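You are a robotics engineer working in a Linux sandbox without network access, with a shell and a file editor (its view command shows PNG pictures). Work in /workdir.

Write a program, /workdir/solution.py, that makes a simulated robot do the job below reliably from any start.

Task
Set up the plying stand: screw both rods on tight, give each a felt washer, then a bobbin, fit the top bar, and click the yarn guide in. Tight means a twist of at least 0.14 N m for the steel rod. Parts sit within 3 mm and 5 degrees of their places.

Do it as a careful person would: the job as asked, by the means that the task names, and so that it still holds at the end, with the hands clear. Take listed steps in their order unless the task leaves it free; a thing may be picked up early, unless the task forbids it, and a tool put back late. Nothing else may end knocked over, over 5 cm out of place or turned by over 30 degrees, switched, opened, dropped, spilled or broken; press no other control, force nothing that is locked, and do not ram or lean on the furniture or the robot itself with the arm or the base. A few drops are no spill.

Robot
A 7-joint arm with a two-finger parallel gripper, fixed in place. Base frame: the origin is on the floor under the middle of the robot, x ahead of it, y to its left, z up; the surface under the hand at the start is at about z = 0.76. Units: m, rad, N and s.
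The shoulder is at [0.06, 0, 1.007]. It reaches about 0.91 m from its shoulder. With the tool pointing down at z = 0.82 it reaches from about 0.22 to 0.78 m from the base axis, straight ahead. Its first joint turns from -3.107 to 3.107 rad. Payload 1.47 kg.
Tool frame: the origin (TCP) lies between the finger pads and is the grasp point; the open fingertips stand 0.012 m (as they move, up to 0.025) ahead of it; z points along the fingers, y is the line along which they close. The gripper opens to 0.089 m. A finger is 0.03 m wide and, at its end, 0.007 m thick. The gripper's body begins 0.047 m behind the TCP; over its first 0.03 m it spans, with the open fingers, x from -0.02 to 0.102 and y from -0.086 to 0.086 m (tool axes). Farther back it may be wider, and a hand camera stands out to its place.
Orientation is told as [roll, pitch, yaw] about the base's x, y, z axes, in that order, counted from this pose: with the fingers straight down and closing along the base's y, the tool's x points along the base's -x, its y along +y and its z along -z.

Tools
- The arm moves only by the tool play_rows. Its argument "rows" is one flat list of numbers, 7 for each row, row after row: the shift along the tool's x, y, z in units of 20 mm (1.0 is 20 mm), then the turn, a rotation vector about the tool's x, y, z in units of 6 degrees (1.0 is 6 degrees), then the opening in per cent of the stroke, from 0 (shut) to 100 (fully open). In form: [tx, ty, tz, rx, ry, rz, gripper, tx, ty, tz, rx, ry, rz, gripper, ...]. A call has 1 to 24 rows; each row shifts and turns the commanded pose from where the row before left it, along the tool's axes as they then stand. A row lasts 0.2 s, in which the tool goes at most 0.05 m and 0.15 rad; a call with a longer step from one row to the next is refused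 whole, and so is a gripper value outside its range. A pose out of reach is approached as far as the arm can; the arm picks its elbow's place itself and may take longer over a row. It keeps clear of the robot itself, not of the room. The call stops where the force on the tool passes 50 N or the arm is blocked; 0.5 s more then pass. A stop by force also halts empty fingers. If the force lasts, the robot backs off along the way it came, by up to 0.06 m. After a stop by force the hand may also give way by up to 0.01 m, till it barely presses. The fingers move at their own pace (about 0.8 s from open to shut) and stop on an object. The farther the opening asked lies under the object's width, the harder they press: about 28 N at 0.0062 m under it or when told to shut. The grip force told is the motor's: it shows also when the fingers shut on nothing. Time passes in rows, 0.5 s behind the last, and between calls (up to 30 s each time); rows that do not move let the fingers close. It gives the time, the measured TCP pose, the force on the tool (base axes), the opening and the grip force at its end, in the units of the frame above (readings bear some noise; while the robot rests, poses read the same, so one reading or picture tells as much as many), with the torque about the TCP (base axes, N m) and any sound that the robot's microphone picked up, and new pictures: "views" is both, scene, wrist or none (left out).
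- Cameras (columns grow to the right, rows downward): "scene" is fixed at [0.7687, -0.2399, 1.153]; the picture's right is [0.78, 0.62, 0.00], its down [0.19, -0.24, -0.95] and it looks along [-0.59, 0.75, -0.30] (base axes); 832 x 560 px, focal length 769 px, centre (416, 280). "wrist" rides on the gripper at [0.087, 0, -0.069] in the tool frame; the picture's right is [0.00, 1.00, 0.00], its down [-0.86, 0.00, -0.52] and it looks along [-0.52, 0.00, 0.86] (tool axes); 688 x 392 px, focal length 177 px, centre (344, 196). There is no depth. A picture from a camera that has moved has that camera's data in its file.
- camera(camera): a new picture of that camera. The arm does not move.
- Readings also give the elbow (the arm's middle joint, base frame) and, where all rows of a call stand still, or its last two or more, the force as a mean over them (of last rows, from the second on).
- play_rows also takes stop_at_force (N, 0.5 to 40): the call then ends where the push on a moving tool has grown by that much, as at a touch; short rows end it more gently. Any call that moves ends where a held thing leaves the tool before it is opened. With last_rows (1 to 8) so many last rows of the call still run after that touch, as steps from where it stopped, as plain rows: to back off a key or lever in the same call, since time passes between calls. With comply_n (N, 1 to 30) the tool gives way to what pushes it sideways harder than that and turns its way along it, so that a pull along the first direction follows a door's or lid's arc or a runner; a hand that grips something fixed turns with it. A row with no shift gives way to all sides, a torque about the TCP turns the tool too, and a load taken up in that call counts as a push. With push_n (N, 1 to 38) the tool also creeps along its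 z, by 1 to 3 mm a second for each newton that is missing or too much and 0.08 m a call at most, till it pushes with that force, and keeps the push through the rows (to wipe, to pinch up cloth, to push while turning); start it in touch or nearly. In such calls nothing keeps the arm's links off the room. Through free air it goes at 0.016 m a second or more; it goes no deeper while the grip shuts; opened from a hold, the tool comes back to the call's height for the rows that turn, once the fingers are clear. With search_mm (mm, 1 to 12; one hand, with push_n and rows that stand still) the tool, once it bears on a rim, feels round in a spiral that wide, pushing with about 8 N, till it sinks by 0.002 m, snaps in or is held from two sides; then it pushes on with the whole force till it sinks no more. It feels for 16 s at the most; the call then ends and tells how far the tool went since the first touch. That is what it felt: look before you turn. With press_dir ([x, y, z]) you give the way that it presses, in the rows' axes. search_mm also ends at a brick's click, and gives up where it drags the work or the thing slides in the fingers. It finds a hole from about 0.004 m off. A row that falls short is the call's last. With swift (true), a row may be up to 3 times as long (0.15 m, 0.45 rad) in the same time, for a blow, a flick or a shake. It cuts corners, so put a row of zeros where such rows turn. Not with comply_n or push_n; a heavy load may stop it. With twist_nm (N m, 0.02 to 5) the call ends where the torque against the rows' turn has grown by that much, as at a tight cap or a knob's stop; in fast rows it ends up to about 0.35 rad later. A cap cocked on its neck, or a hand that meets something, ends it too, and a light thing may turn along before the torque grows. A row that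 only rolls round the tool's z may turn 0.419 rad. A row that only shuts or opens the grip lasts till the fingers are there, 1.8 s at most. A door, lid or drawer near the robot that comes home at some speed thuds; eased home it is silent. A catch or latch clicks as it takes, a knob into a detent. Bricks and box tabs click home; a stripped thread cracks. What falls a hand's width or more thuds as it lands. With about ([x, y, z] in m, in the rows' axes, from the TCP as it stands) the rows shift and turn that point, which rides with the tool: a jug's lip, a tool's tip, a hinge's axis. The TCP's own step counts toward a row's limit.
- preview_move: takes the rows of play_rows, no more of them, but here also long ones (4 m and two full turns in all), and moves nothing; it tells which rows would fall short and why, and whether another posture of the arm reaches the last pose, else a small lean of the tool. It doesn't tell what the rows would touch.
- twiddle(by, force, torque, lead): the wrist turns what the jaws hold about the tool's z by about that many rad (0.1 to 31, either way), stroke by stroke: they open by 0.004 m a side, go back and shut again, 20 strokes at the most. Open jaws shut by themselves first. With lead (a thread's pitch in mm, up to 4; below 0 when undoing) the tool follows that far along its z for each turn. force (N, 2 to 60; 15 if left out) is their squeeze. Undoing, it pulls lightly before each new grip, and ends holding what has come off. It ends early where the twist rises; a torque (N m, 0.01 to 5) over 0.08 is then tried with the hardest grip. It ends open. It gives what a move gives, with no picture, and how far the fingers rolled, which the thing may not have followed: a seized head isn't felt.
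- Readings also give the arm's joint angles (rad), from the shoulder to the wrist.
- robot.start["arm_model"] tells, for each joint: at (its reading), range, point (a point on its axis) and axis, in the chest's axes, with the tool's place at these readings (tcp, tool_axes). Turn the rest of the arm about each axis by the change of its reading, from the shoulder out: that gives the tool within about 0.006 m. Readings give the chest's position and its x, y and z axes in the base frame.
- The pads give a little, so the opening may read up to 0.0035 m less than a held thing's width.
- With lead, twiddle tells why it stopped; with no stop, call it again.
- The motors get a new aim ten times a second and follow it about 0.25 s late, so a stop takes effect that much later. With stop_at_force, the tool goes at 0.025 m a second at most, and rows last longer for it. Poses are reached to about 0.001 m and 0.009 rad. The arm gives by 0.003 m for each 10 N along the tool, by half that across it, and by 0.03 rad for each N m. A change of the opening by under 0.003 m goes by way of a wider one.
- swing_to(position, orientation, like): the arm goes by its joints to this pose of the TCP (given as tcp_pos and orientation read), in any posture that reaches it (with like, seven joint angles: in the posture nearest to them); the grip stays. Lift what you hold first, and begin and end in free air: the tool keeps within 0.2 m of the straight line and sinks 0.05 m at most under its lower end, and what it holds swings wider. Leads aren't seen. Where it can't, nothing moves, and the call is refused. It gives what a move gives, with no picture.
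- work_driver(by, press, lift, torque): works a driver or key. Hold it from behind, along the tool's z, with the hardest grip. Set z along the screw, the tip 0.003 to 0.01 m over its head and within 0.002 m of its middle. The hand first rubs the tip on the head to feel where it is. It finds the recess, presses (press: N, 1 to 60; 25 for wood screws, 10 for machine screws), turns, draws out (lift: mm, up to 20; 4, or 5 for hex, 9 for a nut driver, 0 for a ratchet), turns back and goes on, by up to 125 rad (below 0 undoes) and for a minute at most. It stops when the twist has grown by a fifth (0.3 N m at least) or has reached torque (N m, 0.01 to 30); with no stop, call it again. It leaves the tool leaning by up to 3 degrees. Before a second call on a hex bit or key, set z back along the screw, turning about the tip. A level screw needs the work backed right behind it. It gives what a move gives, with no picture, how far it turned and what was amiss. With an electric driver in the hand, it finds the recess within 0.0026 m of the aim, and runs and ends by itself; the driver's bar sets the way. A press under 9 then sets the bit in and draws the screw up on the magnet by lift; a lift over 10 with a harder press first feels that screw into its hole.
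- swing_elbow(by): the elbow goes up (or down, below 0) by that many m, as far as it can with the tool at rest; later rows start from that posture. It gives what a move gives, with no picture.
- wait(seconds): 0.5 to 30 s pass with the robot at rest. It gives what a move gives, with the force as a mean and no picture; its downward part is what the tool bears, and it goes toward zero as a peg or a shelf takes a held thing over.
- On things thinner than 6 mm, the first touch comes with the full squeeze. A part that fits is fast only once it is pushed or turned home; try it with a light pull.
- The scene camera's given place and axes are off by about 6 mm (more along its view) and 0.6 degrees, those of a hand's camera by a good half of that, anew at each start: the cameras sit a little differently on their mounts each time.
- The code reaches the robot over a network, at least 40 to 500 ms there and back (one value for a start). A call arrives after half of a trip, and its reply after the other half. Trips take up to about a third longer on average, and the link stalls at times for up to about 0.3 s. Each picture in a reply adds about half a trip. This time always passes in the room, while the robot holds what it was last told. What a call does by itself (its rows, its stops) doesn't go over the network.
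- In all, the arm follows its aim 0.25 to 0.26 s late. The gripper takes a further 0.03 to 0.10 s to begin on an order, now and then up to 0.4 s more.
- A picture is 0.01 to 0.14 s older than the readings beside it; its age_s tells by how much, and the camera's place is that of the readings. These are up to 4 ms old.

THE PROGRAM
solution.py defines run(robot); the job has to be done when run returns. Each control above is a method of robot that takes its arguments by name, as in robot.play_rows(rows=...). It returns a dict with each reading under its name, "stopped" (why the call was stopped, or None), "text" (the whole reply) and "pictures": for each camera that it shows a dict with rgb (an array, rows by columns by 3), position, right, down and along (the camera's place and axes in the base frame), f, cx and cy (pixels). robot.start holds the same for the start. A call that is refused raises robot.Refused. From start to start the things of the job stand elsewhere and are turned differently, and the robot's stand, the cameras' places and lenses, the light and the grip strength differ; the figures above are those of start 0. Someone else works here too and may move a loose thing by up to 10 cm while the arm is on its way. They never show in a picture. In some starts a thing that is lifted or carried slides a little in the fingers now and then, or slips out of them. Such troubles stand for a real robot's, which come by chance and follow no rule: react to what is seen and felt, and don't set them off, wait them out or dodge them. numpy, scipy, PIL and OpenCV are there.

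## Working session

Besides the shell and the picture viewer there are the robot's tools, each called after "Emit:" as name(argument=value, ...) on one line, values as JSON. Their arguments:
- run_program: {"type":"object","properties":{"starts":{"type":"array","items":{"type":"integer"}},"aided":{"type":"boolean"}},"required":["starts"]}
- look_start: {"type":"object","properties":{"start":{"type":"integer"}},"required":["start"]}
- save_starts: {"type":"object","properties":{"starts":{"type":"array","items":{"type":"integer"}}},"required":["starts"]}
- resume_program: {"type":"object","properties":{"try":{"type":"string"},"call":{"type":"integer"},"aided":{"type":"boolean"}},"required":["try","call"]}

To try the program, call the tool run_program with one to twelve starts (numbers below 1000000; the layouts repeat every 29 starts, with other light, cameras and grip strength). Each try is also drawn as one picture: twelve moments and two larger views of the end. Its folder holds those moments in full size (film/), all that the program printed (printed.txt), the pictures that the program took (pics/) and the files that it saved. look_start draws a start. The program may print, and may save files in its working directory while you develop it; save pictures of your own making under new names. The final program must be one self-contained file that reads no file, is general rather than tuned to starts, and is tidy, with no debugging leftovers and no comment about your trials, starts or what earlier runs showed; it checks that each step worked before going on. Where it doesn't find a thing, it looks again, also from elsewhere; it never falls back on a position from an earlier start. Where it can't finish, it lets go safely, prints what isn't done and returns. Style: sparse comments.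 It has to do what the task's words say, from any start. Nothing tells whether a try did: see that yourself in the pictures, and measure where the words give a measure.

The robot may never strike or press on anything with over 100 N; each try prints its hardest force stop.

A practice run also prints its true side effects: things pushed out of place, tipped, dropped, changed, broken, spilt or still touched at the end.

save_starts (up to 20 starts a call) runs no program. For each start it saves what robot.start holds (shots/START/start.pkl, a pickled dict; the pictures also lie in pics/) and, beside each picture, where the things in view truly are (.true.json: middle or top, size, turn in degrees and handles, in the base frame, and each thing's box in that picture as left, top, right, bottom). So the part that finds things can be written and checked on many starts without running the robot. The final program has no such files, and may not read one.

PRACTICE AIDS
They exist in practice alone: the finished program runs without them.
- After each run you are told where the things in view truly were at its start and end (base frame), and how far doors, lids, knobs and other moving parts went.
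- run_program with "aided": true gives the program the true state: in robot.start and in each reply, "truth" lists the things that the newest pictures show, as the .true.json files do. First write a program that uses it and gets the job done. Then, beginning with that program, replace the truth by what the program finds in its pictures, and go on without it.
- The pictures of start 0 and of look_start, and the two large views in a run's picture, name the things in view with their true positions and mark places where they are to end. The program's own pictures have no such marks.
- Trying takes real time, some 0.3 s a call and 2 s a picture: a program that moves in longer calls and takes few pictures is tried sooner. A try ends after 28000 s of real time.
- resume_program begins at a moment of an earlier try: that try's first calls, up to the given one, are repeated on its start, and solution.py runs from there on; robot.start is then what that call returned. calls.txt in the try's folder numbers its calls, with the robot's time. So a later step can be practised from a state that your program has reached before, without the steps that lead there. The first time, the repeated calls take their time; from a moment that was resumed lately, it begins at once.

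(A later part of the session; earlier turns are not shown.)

Emit:
run_program(starts=[0,3,5,7,9,10,12,14,16,20,23,27], aided=true)

```text
start 0: the program ran to its end; ended at 912 s after 426 calls; force stops 0; side effects: none; picture: runs/036_start0/film.png
truly, at the start (base frame, m): plying stand base middle [0.309, 0.428, 0.779], turned 140.0 degrees; felt washer middle [0.522, 0.374, 0.789], turned -62.0 degrees; plying bobbin middle [0.373, 0.239, 0.81], turned -178.0 degrees; felt washer middle [0.554, 0.313, 0.789], turned -62.0 degrees; plying bobbin middle [0.486, 0.592, 0.81], turned -112.0 degrees; top bar middle [0.225, 0.605, 0.767], turned -135.0 degrees; steel rod middle [0.577, 0.398, 0.856], turned -62.0 degrees; steel rod middle [0.605, 0.345, 0.856], turned -62.0 degrees; yarn guide middle [0.485, 0.315, 0.81], turned -62.0 degrees; parts board middle [0.538, 0.343, 0.775], turned -62.0 degrees
truly, at the end (base frame, m): plying stand base middle [0.309, 0.428, 0.779], turned 140.0 degrees; felt washer middle [0.338, 0.383, 0.808], turned 163.0 degrees; plying bobbin middle [0.337, 0.384, 0.861], turned 33.0 degrees; plying bobbin middle [0.261, 0.447, 0.861], turned 15.0 degrees; top bar middle [0.299, 0.415, 0.931], turned -40.0 degrees; steel rod middle [0.26, 0.447, 0.867], turned 70.0 degrees; steel rod middle [0.337, 0.383, 0.867], turned -174.0 degrees; yarn guide middle [0.332, 0.455, 0.821], turned -41.0 degrees; parts board middle [0.538, 0.343, 0.775], turned -62.0 degrees; ball winder crank middle [0.728, 0.347, 0.823], turned to 0.0 degrees (shut 0.0, open 360.0)
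truly, parts that move: ball winder crank turns from 0 (shut) to 360 (open) degrees: 0 at the start, 0 to 0 on the way, 0 at the end; ball winder chuck turns from 0 (shut) to 360 (open) degrees: 0 at the start, 0 to 0 on the way, 0 at the end; ball winder guide arm turns from 0 (shut) to 75 (open) degrees: 0 at the start, 0 to 0 on the way, 0 at the end
DROP bobbin
Trouble with a bobbin: the bobbin has slipped.
found lying askew [0.431 0.329 0.8  ]
LAY OUT
Trouble with a bobbin: the bobbin has slipped.
found lying  [0.381 0.583 0.789]
DROP bobbin
Trouble with a bobbin: the bobbin has slipped.
found lying  [0.385 0.605 0.789]
DROP bar
Trouble with the top bar: the bar has slipped.
found   [0.227 0.601 0.767]
The plying stand is set up.

start 3: the program ran to its end; ended at 1026 s after 523 calls; force stops 0; side effects: none; picture: runs/036_start3/film.png
truly, at the start (base frame, m): plying stand base middle [0.489, 0.523, 0.779], turned 58.0 degrees; felt washer middle [0.542, 0.38, 0.789], turned -39.0 degrees; plying bobbin middle [0.194, 0.586, 0.81], turned -77.0 degrees; felt washer middle [0.595, 0.337, 0.789], turned -39.0 degrees; plying bobbin middle [0.301, 0.52, 0.81], turned 160.0 degrees; top bar middle [0.226, 0.804, 0.767], turned 56.0 degrees; steel rod middle [0.583, 0.424, 0.856], turned -39.0 degrees; steel rod middle [0.629, 0.386, 0.856], turned -39.0 degrees; yarn guide middle [0.53, 0.312, 0.81], turned -39.0 degrees; parts board middle [0.568, 0.359, 0.775], turned -39.0 degrees
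truly, at the end (base frame, m): plying stand base middle [0.488, 0.525, 0.779], turned 57.0 degrees; plying bobbin middle [0.447, 0.492, 0.861], turned -90.0 degrees; felt washer middle [0.447, 0.492, 0.808], turned 77.0 degrees; plying bobbin middle [0.502, 0.575, 0.861], turned 121.0 degrees; top bar middle [0.475, 0.534, 0.931], turned 57.0 degrees; steel rod middle [0.502, 0.575, 0.867], turned 37.0 degrees; steel rod middle [0.447, 0.492, 0.867], turned 144.0 degrees; yarn guide middle [0.518, 0.505, 0.821], turned -115.0 degrees; parts board middle [0.569, 0.359, 0.775], turned -39.0 degrees
truly, parts that move: ball winder crank turns from 0 (shut) to 360 (open) degrees: 0 at the start, 0 to 0 on the way, 0 at the end; ball winder chuck turns from 0 (shut) to 360 (open) degrees: 0 at the start, 0 to 0 on the way, 0 at the end; ball winder guide arm turns from 0 (shut) to 75 (open) degrees: 0 at the start, 0 to 0 on the way, 0 at the end
Trouble with a rod: the rod has slipped.
found lying askew [0.647 0.489 0.776]
LAY OUT
Trouble with a rod: the hand met something near the rod.
found lying askew [0.648 0.494 0.785]
LAY OUT
DROP bobbin
Trouble with a bobbin: the bobbin has slipped.
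found   [0.302 0.519 0.81 ]
Trouble with a bobbin: the bobbin has been moved.
found   [0.352 0.603 0.81 ]
DROP bobbin
Trouble with a bobbin: the bobbin has slipped.
found   [0.193 0.592 0.81 ]
DROP bar
Trouble with the top bar: the bar has slipped.
found edgewise  [0.211 0.745 0.771]
LAY OUT
The plying stand is set up.

start 5: the program ran to its end; ended at 676 s after 377 calls; force stops 0; side effects: none; picture: runs/036_start5/film.png
truly, at the start (base frame, m): plying stand base middle [0.427, 0.444, 0.779], turned 121.0 degrees; felt washer middle [0.471, 0.276, 0.789], turned -47.0 degrees; plying bobbin middle [0.187, 0.69, 0.81], turned 6.0 degrees; felt washer middle [0.518, 0.225, 0.789], turned -47.0 degrees; plying bobbin middle [0.297, 0.574, 0.81], turned -78.0 degrees; top bar middle [0.259, 0.416, 0.767], turned 112.0 degrees; steel rod middle [0.518, 0.313, 0.856], turned -47.0 degrees; steel rod middle [0.559, 0.269, 0.856], turned -47.0 degrees; yarn guide middle [0.451, 0.209, 0.81], turned -47.0 degrees
truly, at the end (base frame, m): plying stand base middle [0.427, 0.443, 0.779], turned 121.0 degrees; felt washer middle [0.388, 0.479, 0.808], turned -150.0 degrees; plying bobbin middle [0.388, 0.478, 0.861], turned -83.0 degrees; felt washer middle [0.44, 0.393, 0.808], turned 94.0 degrees; plying bobbin middle [0.439, 0.391, 0.861], turned 53.0 degrees; top bar middle [0.413, 0.435, 0.931], turned 121.0 degrees; steel rod middle [0.388, 0.478, 0.867], turned 56.0 degrees; steel rod middle [0.439, 0.392, 0.867], turned 40.0 degrees; yarn guide middle [0.458, 0.462, 0.821], turned -59.0 degrees; parts board middle [0.494, 0.25, 0.775], turned -47.0 degrees
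truly, parts that move: ball winder crank turns from 0 (shut) to 360 (open) degrees: 0 at the start, 0 to 0 on the way, 0 at the end; ball winder chuck turns from 0 (shut) to 360 (open) degrees: 0 at the start, 0 to 0 on the way, 0 at the end; ball winder guide arm turns from 0 (shut) to 75 (open) degrees: 0 at the start, 0 to 0 on the way, 0 at the end
DROP bobbin
Trouble with a bobbin: the bobbin has slipped.
found lying askew [0.099 0.602 0.793]
DROP bobbin
Trouble with a bobbin: the bobbin has slipped.
found   [0.296 0.578 0.81 ]
DROP bar
Trouble with the top bar: the bar has slipped.
found   [0.345 0.318 0.767]
The plying stand is set up.

start 7: the program ran to its end; ended at 799 s after 414 calls; force stops 0; side effects: none; picture: runs/036_start7/film.png
truly, at the start (base frame, m): plying stand base middle [0.405, 0.324, 0.779], turned 142.0 degrees; felt washer middle [0.551, 0.179, 0.789], turned -39.0 degrees; plying bobbin middle [0.252, 0.409, 0.81], turned 14.0 degrees; felt washer middle [0.605, 0.136, 0.789], turned -39.0 degrees; plying bobbin middle [0.289, 0.577, 0.81], turned -7.0 degrees; top bar middle [0.447, 0.519, 0.767], turned 168.0 degrees; steel rod middle [0.592, 0.223, 0.856], turned -39.0 degrees; steel rod middle [0.639, 0.186, 0.856], turned -39.0 degrees; yarn guide middle [0.541, 0.111, 0.81], turned -39.0 degrees; parts board middle [0.578, 0.158, 0.775], turned -39.0 degrees; ball winder crank middle [0.728, 0.276, 0.823], turned to 0.0 degrees (shut 0.0, open 360.0); ball winder chuck middle [0.783, 0.433, 0.811], turned to 0.0 degrees (shut 0.0, open 360.0); ball winder core middle [0.474, 0.644, 0.807], turned -45.0 degrees; ball winder core middle [0.573, 0.63, 0.807], turned -45.0 degrees
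truly, at the end (base frame, m): plying stand base middle [0.404, 0.322, 0.779], turned 142.0 degrees; plying bobbin middle [0.354, 0.339, 0.861], turned -41.0 degrees; felt washer middle [0.434, 0.278, 0.808], turned 29.0 degrees; plying bobbin middle [0.434, 0.279, 0.861], turned 151.0 degrees; top bar middle [0.395, 0.309, 0.931], turned 143.0 degrees; steel rod middle [0.355, 0.34, 0.867], turned 34.0 degrees; steel rod middle [0.434, 0.279, 0.867], turned 153.0 degrees; yarn guide middle [0.426, 0.35, 0.821], turned -37.0 degrees; parts board middle [0.578, 0.157, 0.775], turned -39.0 degrees; ball winder crank middle [0.728, 0.276, 0.823], turned to 0.0 degrees (shut 0.0, open 360.0)
truly, parts that move: ball winder crank turns from 0 (shut) to 360 (open) degrees: 0 at the start, 0 to 0 on the way, 0 at the end; ball winder chuck turns from 0 (shut) to 360 (open) degrees: 0 at the start, 0 to 0 on the way, 0 at the end; ball winder guide arm turns from 0 (shut) to 75 (open) degrees: 0 at the start, 0 to 0 on the way, 0 at the end
DROP bobbin
Trouble with a bobbin: the bobbin has slipped.
found lying askew [0.314 0.472 0.792]
DROP bobbin
Trouble with a bobbin: the bobbin has slipped.
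found lying  [0.307 0.476 0.789]
LAY OUT
DROP bar
Trouble with the top bar: the bar has slipped.
found   [0.445 0.519 0.767]
The plying stand is set up.

start 9: the program ran to its end; ended at 673 s after 285 calls; force stops 0; side effects: none; picture: runs/036_start9/film.png
truly, at the start (base frame, m): plying stand base middle [0.389, 0.458, 0.779], turned 28.0 degrees; felt washer middle [0.504, 0.204, 0.789], turned -51.0 degrees; plying bobbin middle [0.204, 0.393, 0.81], turned 92.0 degrees; felt washer middle [0.548, 0.151, 0.789], turned -51.0 degrees; plying bobbin middle [0.319, 0.281, 0.81], turned 7.0 degrees; top bar middle [0.131, 0.545, 0.767], turned -42.0 degrees; steel rod middle [0.553, 0.239, 0.856], turned -51.0 degrees; steel rod middle [0.591, 0.192, 0.856], turned -51.0 degrees; yarn guide middle [0.479, 0.14, 0.81], turned -51.0 degrees; parts board middle [0.526, 0.178, 0.775], turned -51.0 degrees; ball winder crank middle [0.693, 0.311, 0.823], turned to 0.0 degrees (shut 0.0, open 360.0); ball winder core middle [0.438, 0.679, 0.807], turned -45.0 degrees; ball winder core middle [0.537, 0.665, 0.807], turned -45.0 degrees
truly, at the end (base frame, m): plying stand base middle [0.388, 0.457, 0.779], turned 29.0 degrees; felt washer middle [0.337, 0.447, 0.808], turned 78.0 degrees; plying bobbin middle [0.425, 0.495, 0.861], turned -112.0 degrees; top bar middle [0.131, 0.545, 0.767], turned -42.0 degrees; steel rod middle [0.424, 0.495, 0.867], turned 24.0 degrees; steel rod middle [0.336, 0.447, 0.867], turned 35.0 degrees; yarn guide middle [0.479, 0.14, 0.81], turned -51.0 degrees; parts board middle [0.526, 0.178, 0.775], turned -51.0 degrees; ball winder crank middle [0.693, 0.311, 0.823], turned to 0.0 degrees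 (shut 0.0, open 360.0)
truly, parts that move: ball winder crank turns from 0 (shut) to 360 (open) degrees: 0 at the start, 0 to 0 on the way, 0 at the end; ball winder chuck turns from 0 (shut) to 360 (open) degrees: 0 at the start, 0 to 0 on the way, 0 at the end; ball winder guide arm turns from 0 (shut) to 75 (open) degrees: 0 at the start, 0 to 0 on the way, 0 at the end
DROP bobbin
Trouble with a bobbin: the bobbin has slipped.
found lying  [0.383 0.322 0.789]
DROP bobbin
Trouble with a bobbin: the bobbin has slipped.
Giving up: the bobbin is nowhere to be seen.
Not done: a bobbin, the top bar, the yarn guide

start 10: the program ran to its end; ended at 911 s after 454 calls; force stops 0; side effects: none; picture: runs/036_start10/film.png
truly, at the start (base frame, m): plying stand base middle [0.484, 0.455, 0.779], turned -118.0 degrees; felt washer middle [0.603, 0.38, 0.789], turned -51.0 degrees; plying bobbin middle [0.211, 0.611, 0.81], turned 163.0 degrees; felt washer middle [0.646, 0.326, 0.789], turned -51.0 degrees; plying bobbin middle [0.33, 0.521, 0.81], turned 42.0 degrees; top bar middle [0.289, 0.663, 0.767], turned 124.0 degrees; steel rod middle [0.652, 0.414, 0.856], turned -51.0 degrees; steel rod middle [0.69, 0.367, 0.856], turned -51.0 degrees; yarn guide middle [0.578, 0.315, 0.81], turned -51.0 degrees; parts board middle [0.624, 0.353, 0.775], turned -51.0 degrees
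truly, at the end (base frame, m): plying stand base middle [0.484, 0.455, 0.779], turned -118.0 degrees; plying bobbin middle [0.476, 0.403, 0.861], turned -13.0 degrees; plying bobbin middle [0.522, 0.492, 0.861], turned -103.0 degrees; top bar middle [0.499, 0.447, 0.931], turned 62.0 degrees; steel rod middle [0.522, 0.491, 0.867], turned 122.0 degrees; steel rod middle [0.475, 0.403, 0.867], turned 135.0 degrees; yarn guide middle [0.453, 0.471, 0.821], turned 62.0 degrees; parts board middle [0.624, 0.353, 0.775], turned -51.0 degrees
truly, parts that move: ball winder crank turns from 0 (shut) to 360 (open) degrees: 0 at the start, 0 to 0 on the way, 0 at the end; ball winder chuck turns from 0 (shut) to 360 (open) degrees: 0 at the start, 0 to 0 on the way, 0 at the end; ball winder guide arm turns from 0 (shut) to 75 (open) degrees: 0 at the start, 0 to 0 on the way, 0 at the end
Trouble with a rod: the rod has slipped.
Trouble with a rod: the rod is not between the fingers.
Trouble with a bobbin: the bobbin has slipped.
found lying  [0.233 0.546 0.789]
DROP bobbin
Trouble with a bobbin: the bobbin has slipped.
found lying  [0.345 0.348 0.789]
DROP bobbin
Trouble with a bobbin: the bobbin has slipped.
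found   [0.208 0.61  0.81 ]
DROP bar
Trouble with the top bar: the bar has slipped.
found edgewise  [0.321 0.679 0.771]
LAY OUT
The plying stand is set up.

start 12: the program ran to its end; ended at 1033 s after 473 calls; force stops 0; side effects: none; picture: runs/036_start12/film.png
truly, at the start (base frame, m): plying stand base middle [0.489, 0.41, 0.779], turned 39.0 degrees; felt washer middle [0.58, 0.309, 0.789], turned -46.0 degrees; plying bobbin middle [0.364, 0.523, 0.81], turned -37.0 degrees; felt washer middle [0.628, 0.259, 0.789], turned -46.0 degrees; plying bobbin middle [0.283, 0.636, 0.81], turned 72.0 degrees; top bar middle [0.199, 0.557, 0.767], turned 165.0 degrees; steel rod middle [0.627, 0.347, 0.856], turned -46.0 degrees; steel rod middle [0.668, 0.304, 0.856], turned -46.0 degrees; yarn guide middle [0.561, 0.242, 0.81], turned -46.0 degrees
truly, at the end (base frame, m): plying stand base middle [0.489, 0.412, 0.779], turned 38.0 degrees; plying bobbin middle [0.518, 0.455, 0.861], turned 127.0 degrees; plying bobbin middle [0.439, 0.395, 0.861], turned -176.0 degrees; top bar middle [0.479, 0.424, 0.931], turned 38.0 degrees; steel rod middle [0.519, 0.455, 0.867], turned 108.0 degrees; steel rod middle [0.44, 0.394, 0.867], turned 154.0 degrees; yarn guide middle [0.511, 0.384, 0.821], turned -153.0 degrees; parts board middle [0.604, 0.284, 0.775], turned -46.0 degrees
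truly, parts that move: ball winder crank turns from 0 (shut) to 360 (open) degrees: 0 at the start, 0 to 0 on the way, 0 at the end; ball winder chuck turns from 0 (shut) to 360 (open) degrees: 0 at the start, 0 to 0 on the way, 0 at the end; ball winder guide arm turns from 0 (shut) to 75 (open) degrees: 0 at the start, 0 to 0 on the way, 0 at the end
DROP bobbin
Trouble with a bobbin: the bobbin has slipped.
found lying askew [0.451 0.469 0.811]
Trouble with a bobbin: the bobbin has slipped.
found lying  [0.463 0.647 0.789]
Trouble with a bobbin: the bobbin has slipped.
found lying  [0.42  0.547 0.789]
DROP bobbin
Trouble with a bobbin: the bobbin has slipped.
found   [0.288 0.637 0.81 ]
Trouble with a bobbin: the bobbin has been moved.
found   [0.292 0.697 0.81 ]
DROP bar
Trouble with the top bar: the bar has slipped.
found   [0.368 0.503 0.767]
The plying stand is set up.

start 14: the program ran to its end; ended at 704 s after 389 calls; force stops 0; side effects: none; picture: runs/036_start14/film.png
truly, at the start (base frame, m): plying stand base middle [0.431, 0.299, 0.779], turned 52.0 degrees; felt washer middle [0.53, 0.208, 0.789], turned -28.0 degrees; plying bobbin middle [0.295, 0.356, 0.81], turned -39.0 degrees; felt washer middle [0.591, 0.176, 0.789], turned -28.0 degrees; plying bobbin middle [0.331, 0.509, 0.81], turned -25.0 degrees; top bar middle [0.182, 0.447, 0.767], turned 172.0 degrees; steel rod middle [0.562, 0.259, 0.856], turned -28.0 degrees; steel rod middle [0.615, 0.231, 0.856], turned -28.0 degrees; yarn guide middle [0.532, 0.139, 0.81], turned -28.0 degrees; parts board middle [0.561, 0.192, 0.775], turned -28.0 degrees
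truly, at the end (base frame, m): plying stand base middle [0.43, 0.299, 0.779], turned 52.0 degrees; felt washer middle [0.386, 0.271, 0.808], turned -26.0 degrees; plying bobbin middle [0.386, 0.27, 0.861], turned 37.0 degrees; felt washer middle [0.449, 0.349, 0.808], turned -133.0 degrees; plying bobbin middle [0.449, 0.349, 0.861], turned 102.0 degrees; top bar middle [0.418, 0.309, 0.931], turned 52.0 degrees; steel rod middle [0.387, 0.27, 0.867], turned -133.0 degrees; steel rod middle [0.448, 0.348, 0.867], turned -119.0 degrees; yarn guide middle [0.458, 0.277, 0.821], turned -129.0 degrees; parts board middle [0.56, 0.192, 0.775], turned -28.0 degrees; ball winder crank middle [0.728, 0.276, 0.823], turned to 0.0 degrees (shut 0.0, open 360.0)
truly, parts that move: ball winder crank turns from 0 (shut) to 360 (open) degrees: 0 at the start, 0 to 0 on the way, 0 at the end; ball winder chuck turns from 0 (shut) to 360 (open) degrees: 0 at the start, 0 to 0 on the way, 0 at the end; ball winder guide arm turns from 0 (shut) to 75 (open) degrees: 0 at the start, 0 to 0 on the way, 0 at the end
DROP bobbin
Trouble with a bobbin: the bobbin has slipped.
found lying  [0.388 0.43  0.789]
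LAY OUT
DROP bobbin
Trouble with a bobbin: the bobbin has slipped.
found   [0.329 0.505 0.81 ]
DROP bar
Trouble with the top bar: the bar has slipped.
found   [0.179 0.452 0.767]
The plying stand is set up.

start 16: the program ran to its end; ended at 778 s after 429 calls; force stops 0; side effects: none; picture: runs/036_start16/film.png
truly, at the start (base frame, m): plying stand base middle [0.498, 0.377, 0.779], turned -108.0 degrees; felt washer middle [0.611, 0.258, 0.789], turned -52.0 degrees; plying bobbin middle [0.192, 0.576, 0.81], turned -131.0 degrees; felt washer middle [0.653, 0.204, 0.789], turned -52.0 degrees; plying bobbin middle [0.375, 0.526, 0.81], turned 148.0 degrees; top bar middle [0.282, 0.358, 0.767], turned -44.0 degrees; steel rod middle [0.661, 0.291, 0.856], turned -52.0 degrees; steel rod middle [0.698, 0.244, 0.856], turned -52.0 degrees; yarn guide middle [0.584, 0.194, 0.81], turned -52.0 degrees
truly, at the end (base frame, m): plying stand base middle [0.498, 0.378, 0.779], turned -108.0 degrees; felt washer middle [0.528, 0.42, 0.808], turned 83.0 degrees; plying bobbin middle [0.497, 0.326, 0.861], turned 10.0 degrees; felt washer middle [0.497, 0.325, 0.808], turned -106.0 degrees; plying bobbin middle [0.528, 0.42, 0.861], turned 61.0 degrees; top bar middle [0.513, 0.373, 0.931], turned -108.0 degrees; steel rod middle [0.529, 0.42, 0.867], turned 173.0 degrees; steel rod middle [0.498, 0.325, 0.867], turned 123.0 degrees; yarn guide middle [0.464, 0.389, 0.821], turned 72.0 degrees; parts board middle [0.632, 0.231, 0.775], turned -52.0 degrees; ball winder crank middle [0.763, 0.311, 0.823], turned to 0.0 degrees (shut 0.0, open 360.0)
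truly, parts that move: ball winder crank turns from 0 (shut) to 360 (open) degrees: 0 at the start, 0 to 0 on the way, 0 at the end; ball winder chuck turns from 0 (shut) to 360 (open) degrees: 0 at the start, 0 to 0 on the way, 0 at the end; ball winder guide arm turns from 0 (shut) to 75 (open) degrees: 0 at the start, 0 to 0 on the way, 0 at the end
DROP bobbin
Trouble with a bobbin: the bobbin has slipped.
found lying  [0.37  0.565 0.789]
DROP bobbin
Trouble with a bobbin: the bobbin has slipped.
found lying askew [0.248 0.653 0.793]
LAY OUT
Trouble with a bobbin: the bobbin is not where it was.
found lying  [0.382 0.475 0.789]
DROP bar
Trouble with the top bar: the bar has slipped.
found   [0.285 0.364 0.767]
The plying stand is set up.

start 20: the program ran to its end; ended at 465 s after 222 calls; force stops 0; side effects: ply bobbin1 on the floor; picture: runs/036_start20/film.png
truly, at the start (base frame, m): plying stand base middle [0.448, 0.438, 0.779], turned -68.0 degrees; felt washer middle [0.539, 0.229, 0.789], turned -40.0 degrees; plying bobbin middle [0.283, 0.37, 0.81], turned 51.0 degrees; felt washer middle [0.591, 0.184, 0.789], turned -40.0 degrees; plying bobbin middle [0.303, 0.609, 0.81], turned -100.0 degrees; top bar middle [0.24, 0.489, 0.767], turned 83.0 degrees; steel rod middle [0.581, 0.272, 0.856], turned -40.0 degrees; steel rod middle [0.627, 0.233, 0.856], turned -40.0 degrees; yarn guide middle [0.526, 0.161, 0.81], turned -40.0 degrees; parts board middle [0.565, 0.206, 0.775], turned -40.0 degrees; ball winder crank middle [0.728, 0.347, 0.823], turned to 0.0 degrees (shut 0.0, open 360.0)
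truly, at the end (base frame, m): plying stand base middle [0.447, 0.438, 0.779], turned -68.0 degrees; felt washer middle [0.442, 0.491, 0.808], turned 85.0 degrees; plying bobbin middle [0.937, -1.071, 0.029], turned -51.0 degrees; felt washer middle [0.48, 0.397, 0.808], turned -163.0 degrees; plying bobbin middle [0.303, 0.609, 0.81], turned -100.0 degrees; top bar middle [0.24, 0.489, 0.767], turned 83.0 degrees; steel rod middle [0.442, 0.49, 0.867], turned 31.0 degrees; steel rod middle [0.48, 0.398, 0.867], turned 142.0 degrees; yarn guide middle [0.526, 0.161, 0.81], turned -40.0 degrees; parts board middle [0.565, 0.206, 0.775], turned -40.0 degrees; ball winder crank middle [0.728, 0.347, 0.823], turned to 0.0 degrees (shut 0.0, open 360.0)
truly, parts that move: ball winder crank turns from 0 (shut) to 360 (open) degrees: 0 at the start, 0 to 0 on the way, 0 at the end; ball winder chuck turns from 0 (shut) to 360 (open) degrees: 0 at the start, 0 to 0 on the way, 0 at the end; ball winder guide arm turns from 0 (shut) to 75 (open) degrees: 0 at the start, 0 to 0 on the way, 0 at the end
DROP bobbin
Trouble with a bobbin: the bobbin has slipped.
Giving up: the bobbin is nowhere to be seen.
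Not done: a bobbin, a bobbin, the top bar, the yarn guide

start 23: the program ran to its end; ended at 895 s after 443 calls; force stops 0; side effects: none; picture: runs/036_start23/film.png
truly, at the start (base frame, m): plying stand base middle [0.473, 0.34, 0.779], turned 78.0 degrees; felt washer middle [0.604, 0.228, 0.789], turned -33.0 degrees; plying bobbin middle [0.287, 0.538, 0.81], turned 135.0 degrees; felt washer middle [0.662, 0.191, 0.789], turned -33.0 degrees; plying bobbin middle [0.376, 0.515, 0.81], turned -40.0 degrees; top bar middle [0.188, 0.501, 0.767], turned -70.0 degrees; steel rod middle [0.641, 0.276, 0.856], turned -33.0 degrees; steel rod middle [0.691, 0.244, 0.856], turned -33.0 degrees; yarn guide middle [0.6, 0.159, 0.81], turned -33.0 degrees
truly, at the end (base frame, m): plying stand base middle [0.472, 0.34, 0.779], turned 78.0 degrees; plying bobbin middle [0.447, 0.294, 0.861], turned -139.0 degrees; plying bobbin middle [0.465, 0.393, 0.861], turned 83.0 degrees; top bar middle [0.456, 0.344, 0.931], turned 78.0 degrees; steel rod middle [0.466, 0.392, 0.867], turned 155.0 degrees; steel rod middle [0.446, 0.294, 0.867], turned 175.0 degrees; yarn guide middle [0.507, 0.333, 0.821], turned -102.0 degrees; parts board middle [0.633, 0.21, 0.775], turned -33.0 degrees; ball winder crank middle [0.763, 0.311, 0.823], turned to 0.0 degrees (shut 0.0, open 360.0)
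truly, parts that move: ball winder crank turns from 0 (shut) to 360 (open) degrees: 0 at the start, 0 to 0 on the way, 0 at the end; ball winder chuck turns from 0 (shut) to 360 (open) degrees: 0 at the start, 0 to 0 on the way, 0 at the end; ball winder guide arm turns from 0 (shut) to 75 (open) degrees: 0 at the start, 0 to 0 on the way, 0 at the end
DROP bobbin
Trouble with a bobbin: the bobbin has slipped.
found lying  [0.391 0.529 0.789]
LAY OUT
DROP bobbin
Trouble with a bobbin: the bobbin has slipped.
found   [0.285 0.54  0.81 ]
Trouble with the top bar: the bar has been moved.
found   [0.154 0.56  0.767]
DROP bar
Trouble with the top bar: the bar has slipped.
found edgewise  [0.174 0.508 0.771]
LAY OUT
The plying stand is set up.

start 27: the program ran to its end; ended at 963 s after 456 calls; force stops 0; side effects: none; picture: runs/036_start27/film.png
truly, at the start (base frame, m): plying stand base middle [0.456, 0.519, 0.779], turned 25.0 degrees; felt washer middle [0.596, 0.291, 0.789], turned -52.0 degrees; plying bobbin middle [0.262, 0.612, 0.81], turned -59.0 degrees; felt washer middle [0.639, 0.237, 0.789], turned -52.0 degrees; plying bobbin middle [0.568, 0.42, 0.81], turned -173.0 degrees; top bar middle [0.231, 0.537, 0.767], turned -49.0 degrees; steel rod middle [0.645, 0.325, 0.856], turned -52.0 degrees; steel rod middle [0.683, 0.278, 0.856], turned -52.0 degrees; yarn guide middle [0.57, 0.227, 0.81], turned -52.0 degrees
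truly, at the end (base frame, m): plying stand base middle [0.456, 0.52, 0.779], turned 25.0 degrees; plying bobbin middle [0.404, 0.514, 0.861], turned -81.0 degrees; plying bobbin middle [0.495, 0.556, 0.861], turned -65.0 degrees; top bar middle [0.45, 0.535, 0.931], turned -155.0 degrees; steel rod middle [0.495, 0.555, 0.867], turned 116.0 degrees; steel rod middle [0.404, 0.513, 0.867], turned 144.0 degrees; yarn guide middle [0.471, 0.487, 0.821], turned -155.0 degrees; parts board middle [0.617, 0.264, 0.775], turned -52.0 degrees
truly, parts that move: ball winder crank turns from 0 (shut) to 360 (open) degrees: 0 at the start, 0 to 0 on the way, 0 at the end; ball winder chuck turns from 0 (shut) to 360 (open) degrees: 0 at the start, 0 to 0 on the way, 0 at the end; ball winder guide arm turns from 0 (shut) to 75 (open) degrees: 0 at the start, 0 to 0 on the way, 0 at the end
DROP bobbin
Trouble with a bobbin: the bobbin has slipped.
found lying askew [0.612 0.524 0.794]
LAY OUT
DROP bobbin
Trouble with a bobbin: the bobbin has slipped.
found lying  [0.255 0.684 0.789]
DROP bar
Trouble with the top bar: the bar has slipped.
found   [0.289 0.527 0.767]
The plying stand is set up.
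```

```bash
cd /workdir; ls; ls runs | tail -30; wc -l src/*.py; cat dev/build.sh
```

```text
__pycache__
crop.py
dev
mont.py
old
pics
runs
shots
solution.py
src
start0
summ.py
summ.txt
v
032_start220
032_start221
032_start222
032_start223
033_start214
033_start215
033_start218
033_start220
033_start223
034_start1
034_start17
034_start19
034_start8
035_start17
035_start19
035_start2
035_start22
035_start8
036_start0
036_start10
036_start12
036_start14
036_start16
036_start20
036_start23
036_start27
036_start3
036_start5
036_start7
036_start9
  225 src/a_geometry.py
  170 src/b_parts.py
   84 src/c_arm.py
   95 src/d1_view.py
  160 src/d2_tracker.py
  247 src/d3_scene.py
  455 src/e1_handling.py
  261 src/e2_job.py
 1697 total
#!/bin/sh
cd /workdir
case "$1" in
 spy) cat src/[a-e]*.py dev/hook.py > solution.py;;
 final) cat src/[a-e]*.py > solution.py;;
esac
python3 -m py_compile solution.py
```

```bash
cd /workdir; cp -r src old/src_036; cat src/e2_job.py
```

```text
class Job(Handling):
    """The steps of setting up the stand."""

    def __init__(self, robot):
        super().__init__(robot)
        self.turned = Counter()

    def arc(self, poses, grasp, lift, without, limit):
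        """The longest run of these headings that the hand can sweep clockwise, from its start."""
        runs, count = ndimage.label((self.merit(poses, grasp, lift, without) > 0.25) & (np.abs(HEADINGS) < limit))
        return max((poses[runs == run][::-1] for run in range(1, count + 1)), key=len, default=poses[:0])

    def shaft_arc(self, rod, hold):
        arc = self.arc(self.place_poses(hold, rod.goal, BASE_TOP + 0.005), SHAFT, 0.03, (rod,), 2.5)
        return arc if len(arc) and self.arm.kinematics.room(raised(self.door(arc), 0.07)) > 0.03 else arc[:0]

    def foot_arc(self, rod):
        return self.arc(self.place_poses(FOOT.hold, rod.goal, BASE_TOP), FOOT, FOOT.lift, (rod, self.scene.base), 2.9)

    @staticmethod
    def door(arc):
        """The pose of the arc in which the hand rises most easily."""
        return arc[np.abs(swivel(arc)).argmin()]

    def sweep(self, grip, angle, sink=0.0, **options):
        """Turns the hand clockwise about the vertical through grip; gives the angle it went."""
        arm = self.arm
        start, wrist = arm.pose, arm.reply["joint angles"][6]
        upright = np.abs(start[4:]).max() < 0.02
        share = np.linspace(0, 1, 2 + int(abs(angle) / (0.13 if not upright else 0.4 if arm.opening else 0.26)))
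        path = pose_for(arm.at(grip) - np.outer(share, sink * UP), grip, start[3] - angle * share, start[5], start[4])
        path[:, 4:] *= not upright
        arm.play(path, **options)
        turned = start[3] - arm.pose[3]
        return turned + TURN * np.round((arm.reply["joint angles"][6] - wrist - turned) / TURN)

    def start_thread(self, rod):
        """Sets the held rod on its stud and turns it till a light pull no longer lifts it."""
        arm, scene = self.arm, self.scene
        for attempt in range(4):
            arc = self.shaft_arc(rod, rod.local)
            if len(arc) < 10:
                raise Trouble("no room to turn the rod")
            for _ in range(2):
                self.present(rod.goal, arc[0, 3] - yaw_of(scene.base.local))
                if abs(self.lower(rod.goal, BASE_TOP - 0.015, 3) - STUD_TOP + 0.001) < 0.003:
                    break
                scene.feel(STUD_TOP)
            if attempt > 1:
                arm.press(8)
            grip = apply(rod.local, SHAFT.height * UP)
            turned = self.sweep(grip, swivel(arc[0]) - swivel(arc[-1]), push_n=3, press_dir=arm.down)
            self.check_hold()
            if self.holds_fast():
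                return turned
        raise Trouble("the rod's thread does not take")

    def holds_fast(self):
        """Whether a light pull fails to lift the held rod."""
        arm, start = self.arm, self.arm.pose[2]
        for _ in range(8):
            if not arm.shift(0.003 * UP, step=0.001, stop_at_force=7) or arm.reply["ft_force"][2] < -4.5:
                self.check_hold()
                return True
            if arm.pose[2] > start + 0.003:
                break
        return False

    def run_down(self, rod):
        """Spins the rod down by its shaft, stroke by stroke, till it bottoms."""
        arm = self.arm
        options = [(self.shaft_arc(rod, grasp.hold), grasp) for grasp in GRASPS["rod"]]
        arc, grasp = max(options, key=lambda option: len(option[0]) * (1 if option[1].tilt else 2))
        if len(arc) < 10:
            raise Trouble("no room to turn the rod")
        self.grasp, door, angle = grasp, self.door(arc), swivel(arc[0]) - swivel(arc[-1])
        if np.linalg.norm(arm.pose[:3] - door[:3]) > 0.05:
            self.reach_round(rod, grasp, door)
        elif abs(door[5] - arm.pose[5]) > 0.05:
            self.sweep(grasp.point, swivel(arm.pose) - swivel(door))
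            arm.play(between([arm.pose, door]))
        while self.turned[rod] < 9 * TURN:
            self.sweep(grasp.point, swivel(arm.pose) - swivel(arc[0]))
            arm.settle(arc[0])
            self.shut(rod)
            self.turned[rod] += self.sweep(grasp.point, angle, PITCH * angle / TURN, twist_nm=0.06)
            if arm.reply["stopped"] and self.turned[rod] > 5 * TURN:
                self.turned[rod] = np.inf
            arm.grip(grasp.opening)
        self.scene.jog(self.scene.base, 1)
        if arm.kinematics.room(raised(arm.pose, 0.07)) < 0.03:
            self.sweep(grasp.point, swivel(arm.pose) - swivel(door))

    def tighten(self, rod):
        """Twists the rod tight by its foot, where the fingers have leverage."""
        arm, scene = self.arm, self.scene
        arc = self.foot_arc(rod)
        if len(arc) < 3:
            raise Trouble("no room to reach the rod's foot")
        arc = arc[max(0, (len(arc) - 10) // 2):][:10]
        self.grasp, best, firm = FOOT, 0, 0
        self.reach_round(rod, FOOT, arc[0])
        start, point = arm.pose, arm.at(FOOT.point)
        for _ in range(8):
            self.shut(rod)
            for _ in arc[1:]:
                self.sweep(FOOT.point, rad(5))
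                twists = [arm.twist(point)]
                while np.mean(twists) > 0.9 * TIGHT and len(twists) < 5:
                    arm.rest()
                    twists.append(arm.twist(point))
                best, firm = max(best, np.mean(twists)), firm + (np.mean(twists) > 1.15 * TIGHT)
                if best > 1.3 * TIGHT or firm == 2:
                    break
            arm.grip(FOOT.opening)
            scene.jog(scene.base, 1)
            if best > 1.3 * TIGHT or firm == 2:
                return
            self.sweep(FOOT.point, wrap(arm.pose[3] - start[3]))
            arm.settle(start)
        if best < 0.8 * TIGHT:
            self.turned[rod] = 5 * TURN
            raise Trouble("the rod does not get tight")
        if best < TIGHT:
            print(f"A rod is as tight as the grip allows, but the twist at rest read only {best:.2f} N m.")

    def fit_rod(self, rod):
        if rod.holder is not self.scene.base:
            if rod.holder is not HAND:
                self.pick(rod, lambda grasp: min(1, len(self.shaft_arc(rod, grasp.hold)) / 24))
            self.turned[rod] = self.start_thread(rod)
            self.release(rod.goal)
        if self.turned[rod] < 9 * TURN:
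            self.run_down(rod)
        self.tighten(rod)

    def check_seat(self, part):
        """Looks at the part just let go; gives how far it stands over its seat."""
        scene = self.scene
        scene.loosen(part, (0, 0, 3), (1.5, 1.5, 0))
        scene.look()
        if not scene.sees(part):
            part.holder = part.local = None
            raise Trouble(f"the {part.kind} is not in its place")
        proud = scene.frame(part)[2, 3] - part.goal.height
        scene.seat(part, part.goal)
        return proud

    def fit_round(self, part, end):
        """Threads a washer or a bobbin onto a rod; end is its height where the fingers let go."""
        rods = [rod for rod in self.scene.of_kind("rod") if rod.goal.at == part.goal.at]

        def options(grasp, hold):
            poses = self.place_poses(hold, part.goal, end)
            return poses, self.merit(poses, grasp, ROD_TOP + 0.02 - end, (part, *rods))

        if part.holder is not self.scene.base:
            self.fit(part, part.goal, end, options)
            self.release(part.goal)
        return self.check_seat(part)

    def fit_washer(self, washer):
        self.fit_round(washer, ROD_TOP - 0.06)

    def fit_bobbin(self, bobbin):
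        if self.fit_round(bobbin, bobbin.goal.height - 0.002) > 0.003:
            raise Trouble("the bobbin does not sit down")

    def fit_bar(self, bar):
        def options(grasp, hold):
            rolls = rad([0, -3, 3, -6, 6, -9, 9])
            poses = self.place_poses(hold, bar.goal, ROD_SHOULDER, rad([[0], [180]]), rolls)
            return poses, self.merit(poses, grasp, 0.04, (bar,)) * 0.1 ** np.tile(np.abs(rolls) / 0.15, 2)

        self.fit(bar, bar.goal, ROD_SHOULDER - 0.002, options)
        self.release(bar.goal)
        if self.check_seat(bar) > 0.0025:
            raise Trouble("the bar does not sit down")

    def fit_guide(self, guide):
        arm, seat = self.arm, guide.goal

        def options(grasp, hold):
            poses = self.place_poses(hold, seat, seat.height, rad([-90, 90]))
            return poses, np.tanh(3 * self.merit(poses, grasp, 0.055 if self.scene.held else 0.07, (guide,)))

        if guide.holder is seat.holder and arm.clicked:
            return
        self.fit(guide, seat, seat.height - 0.002, options)
        if not arm.clicked:
            arm.press(12)
        if not arm.clicked:
            self.scene.slide(0)
            raise Trouble("the guide does not click")
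        self.release(seat)

    def plan(self):
        """Gives each part its goal, and lists what is to be done: a name, the step and its part."""
        scene, base = self.scene, self.scene.base
        rods, washers, bobbins, (bar,), (guide,) = map(scene.of_kind, ("rod", "washer", "bobbin", "bar", "guide"))
        for part in (*bobbins, bar):
            part.home = Seat(None, part.local[:2, 3], TABLE, TABLE)
        for rod, stud in zip(rods, STUDS):
            rod.goal = Seat(base, stud, BASE_TOP, STUD_TOP)
        studs = [rod.goal for rod in sorted(rods, key=lambda rod: len(self.foot_arc(rod)))]
        rods.sort(key=lambda rod: np.linalg.norm(scene.frame(rod)[:2, 3] - SHOULDER))
        for stud, rod, washer, bobbin in zip(studs, rods, washers, bobbins):
            rod.goal = stud
            washer.goal = Seat(base, stud.at, FOOT_TOP, ROD_TOP)
            bobbin.goal = Seat(base, stud.at, FOOT_TOP + 0.006, ROD_TOP)
        bar.goal = Seat(base, np.mean(STUDS, axis=0), ROD_SHOULDER, ROD_TOP)
        guide.goal = Seat(base, SOCKET, BASE_TOP - 0.014, BASE_TOP)
        return [*[("a rod", self.fit_rod, rod) for rod in rods],
                *[("a felt washer", self.fit_washer, washer) for washer in washers],
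                *[("a bobbin", self.fit_bobbin, bobbin) for bobbin in bobbins],
                ("the top bar", self.fit_bar, bar), ("the yarn guide", self.fit_guide, guide)]

    def attempt(self, step, part):
        if part.edgewise:
            self.let_go()
            self.lay_out(part, [FLANKS])
        if part.lying or part.holder is HAND and self.grasp.lean:
            self.stand_up(part)
        step(part)


def twin_first(steps):
    """The steps with a cramped part's twin taking its turn, since that may be what is in the way."""
    if len(steps) < 2 or steps[0][0] != steps[1][0]:
        return steps
    part, twin = steps[0][2], steps[1][2]
    part.goal, twin.goal = twin.goal, part.goal
    return [steps[1], steps[0], *steps[2:]]


def run(robot):
    job = Job(robot)
    left = [("the whole stand",)]
    try:
        job.survey([part for part in job.scene.parts if part.holder is None])
        left, failures = job.plan(), 0
        while left and failures < 9:
            name, step, part = left[0]
            try:
                if failures:
                    job.recover(part, failures)
                job.attempt(step, part)
                left, failures = left[1:], 0
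            except (Trouble, robot.Refused) as trouble:
                print(f"Trouble with {name}: {trouble}.")
                left, failures = twin_first(left) if isinstance(trouble, Cramped) else left, failures + 1
    except Exception as error:
        print(f"Giving up: {error}.")
    for ending in (job.put_back, job.let_go, job.withdraw):
        try:
            ending()
        except Exception as error:
            print(f"Trouble in leaving the work: {error}.")
    print("Not done: " + ", ".join(name for name, *_ in left) if left else "The plying stand is set up.")
```

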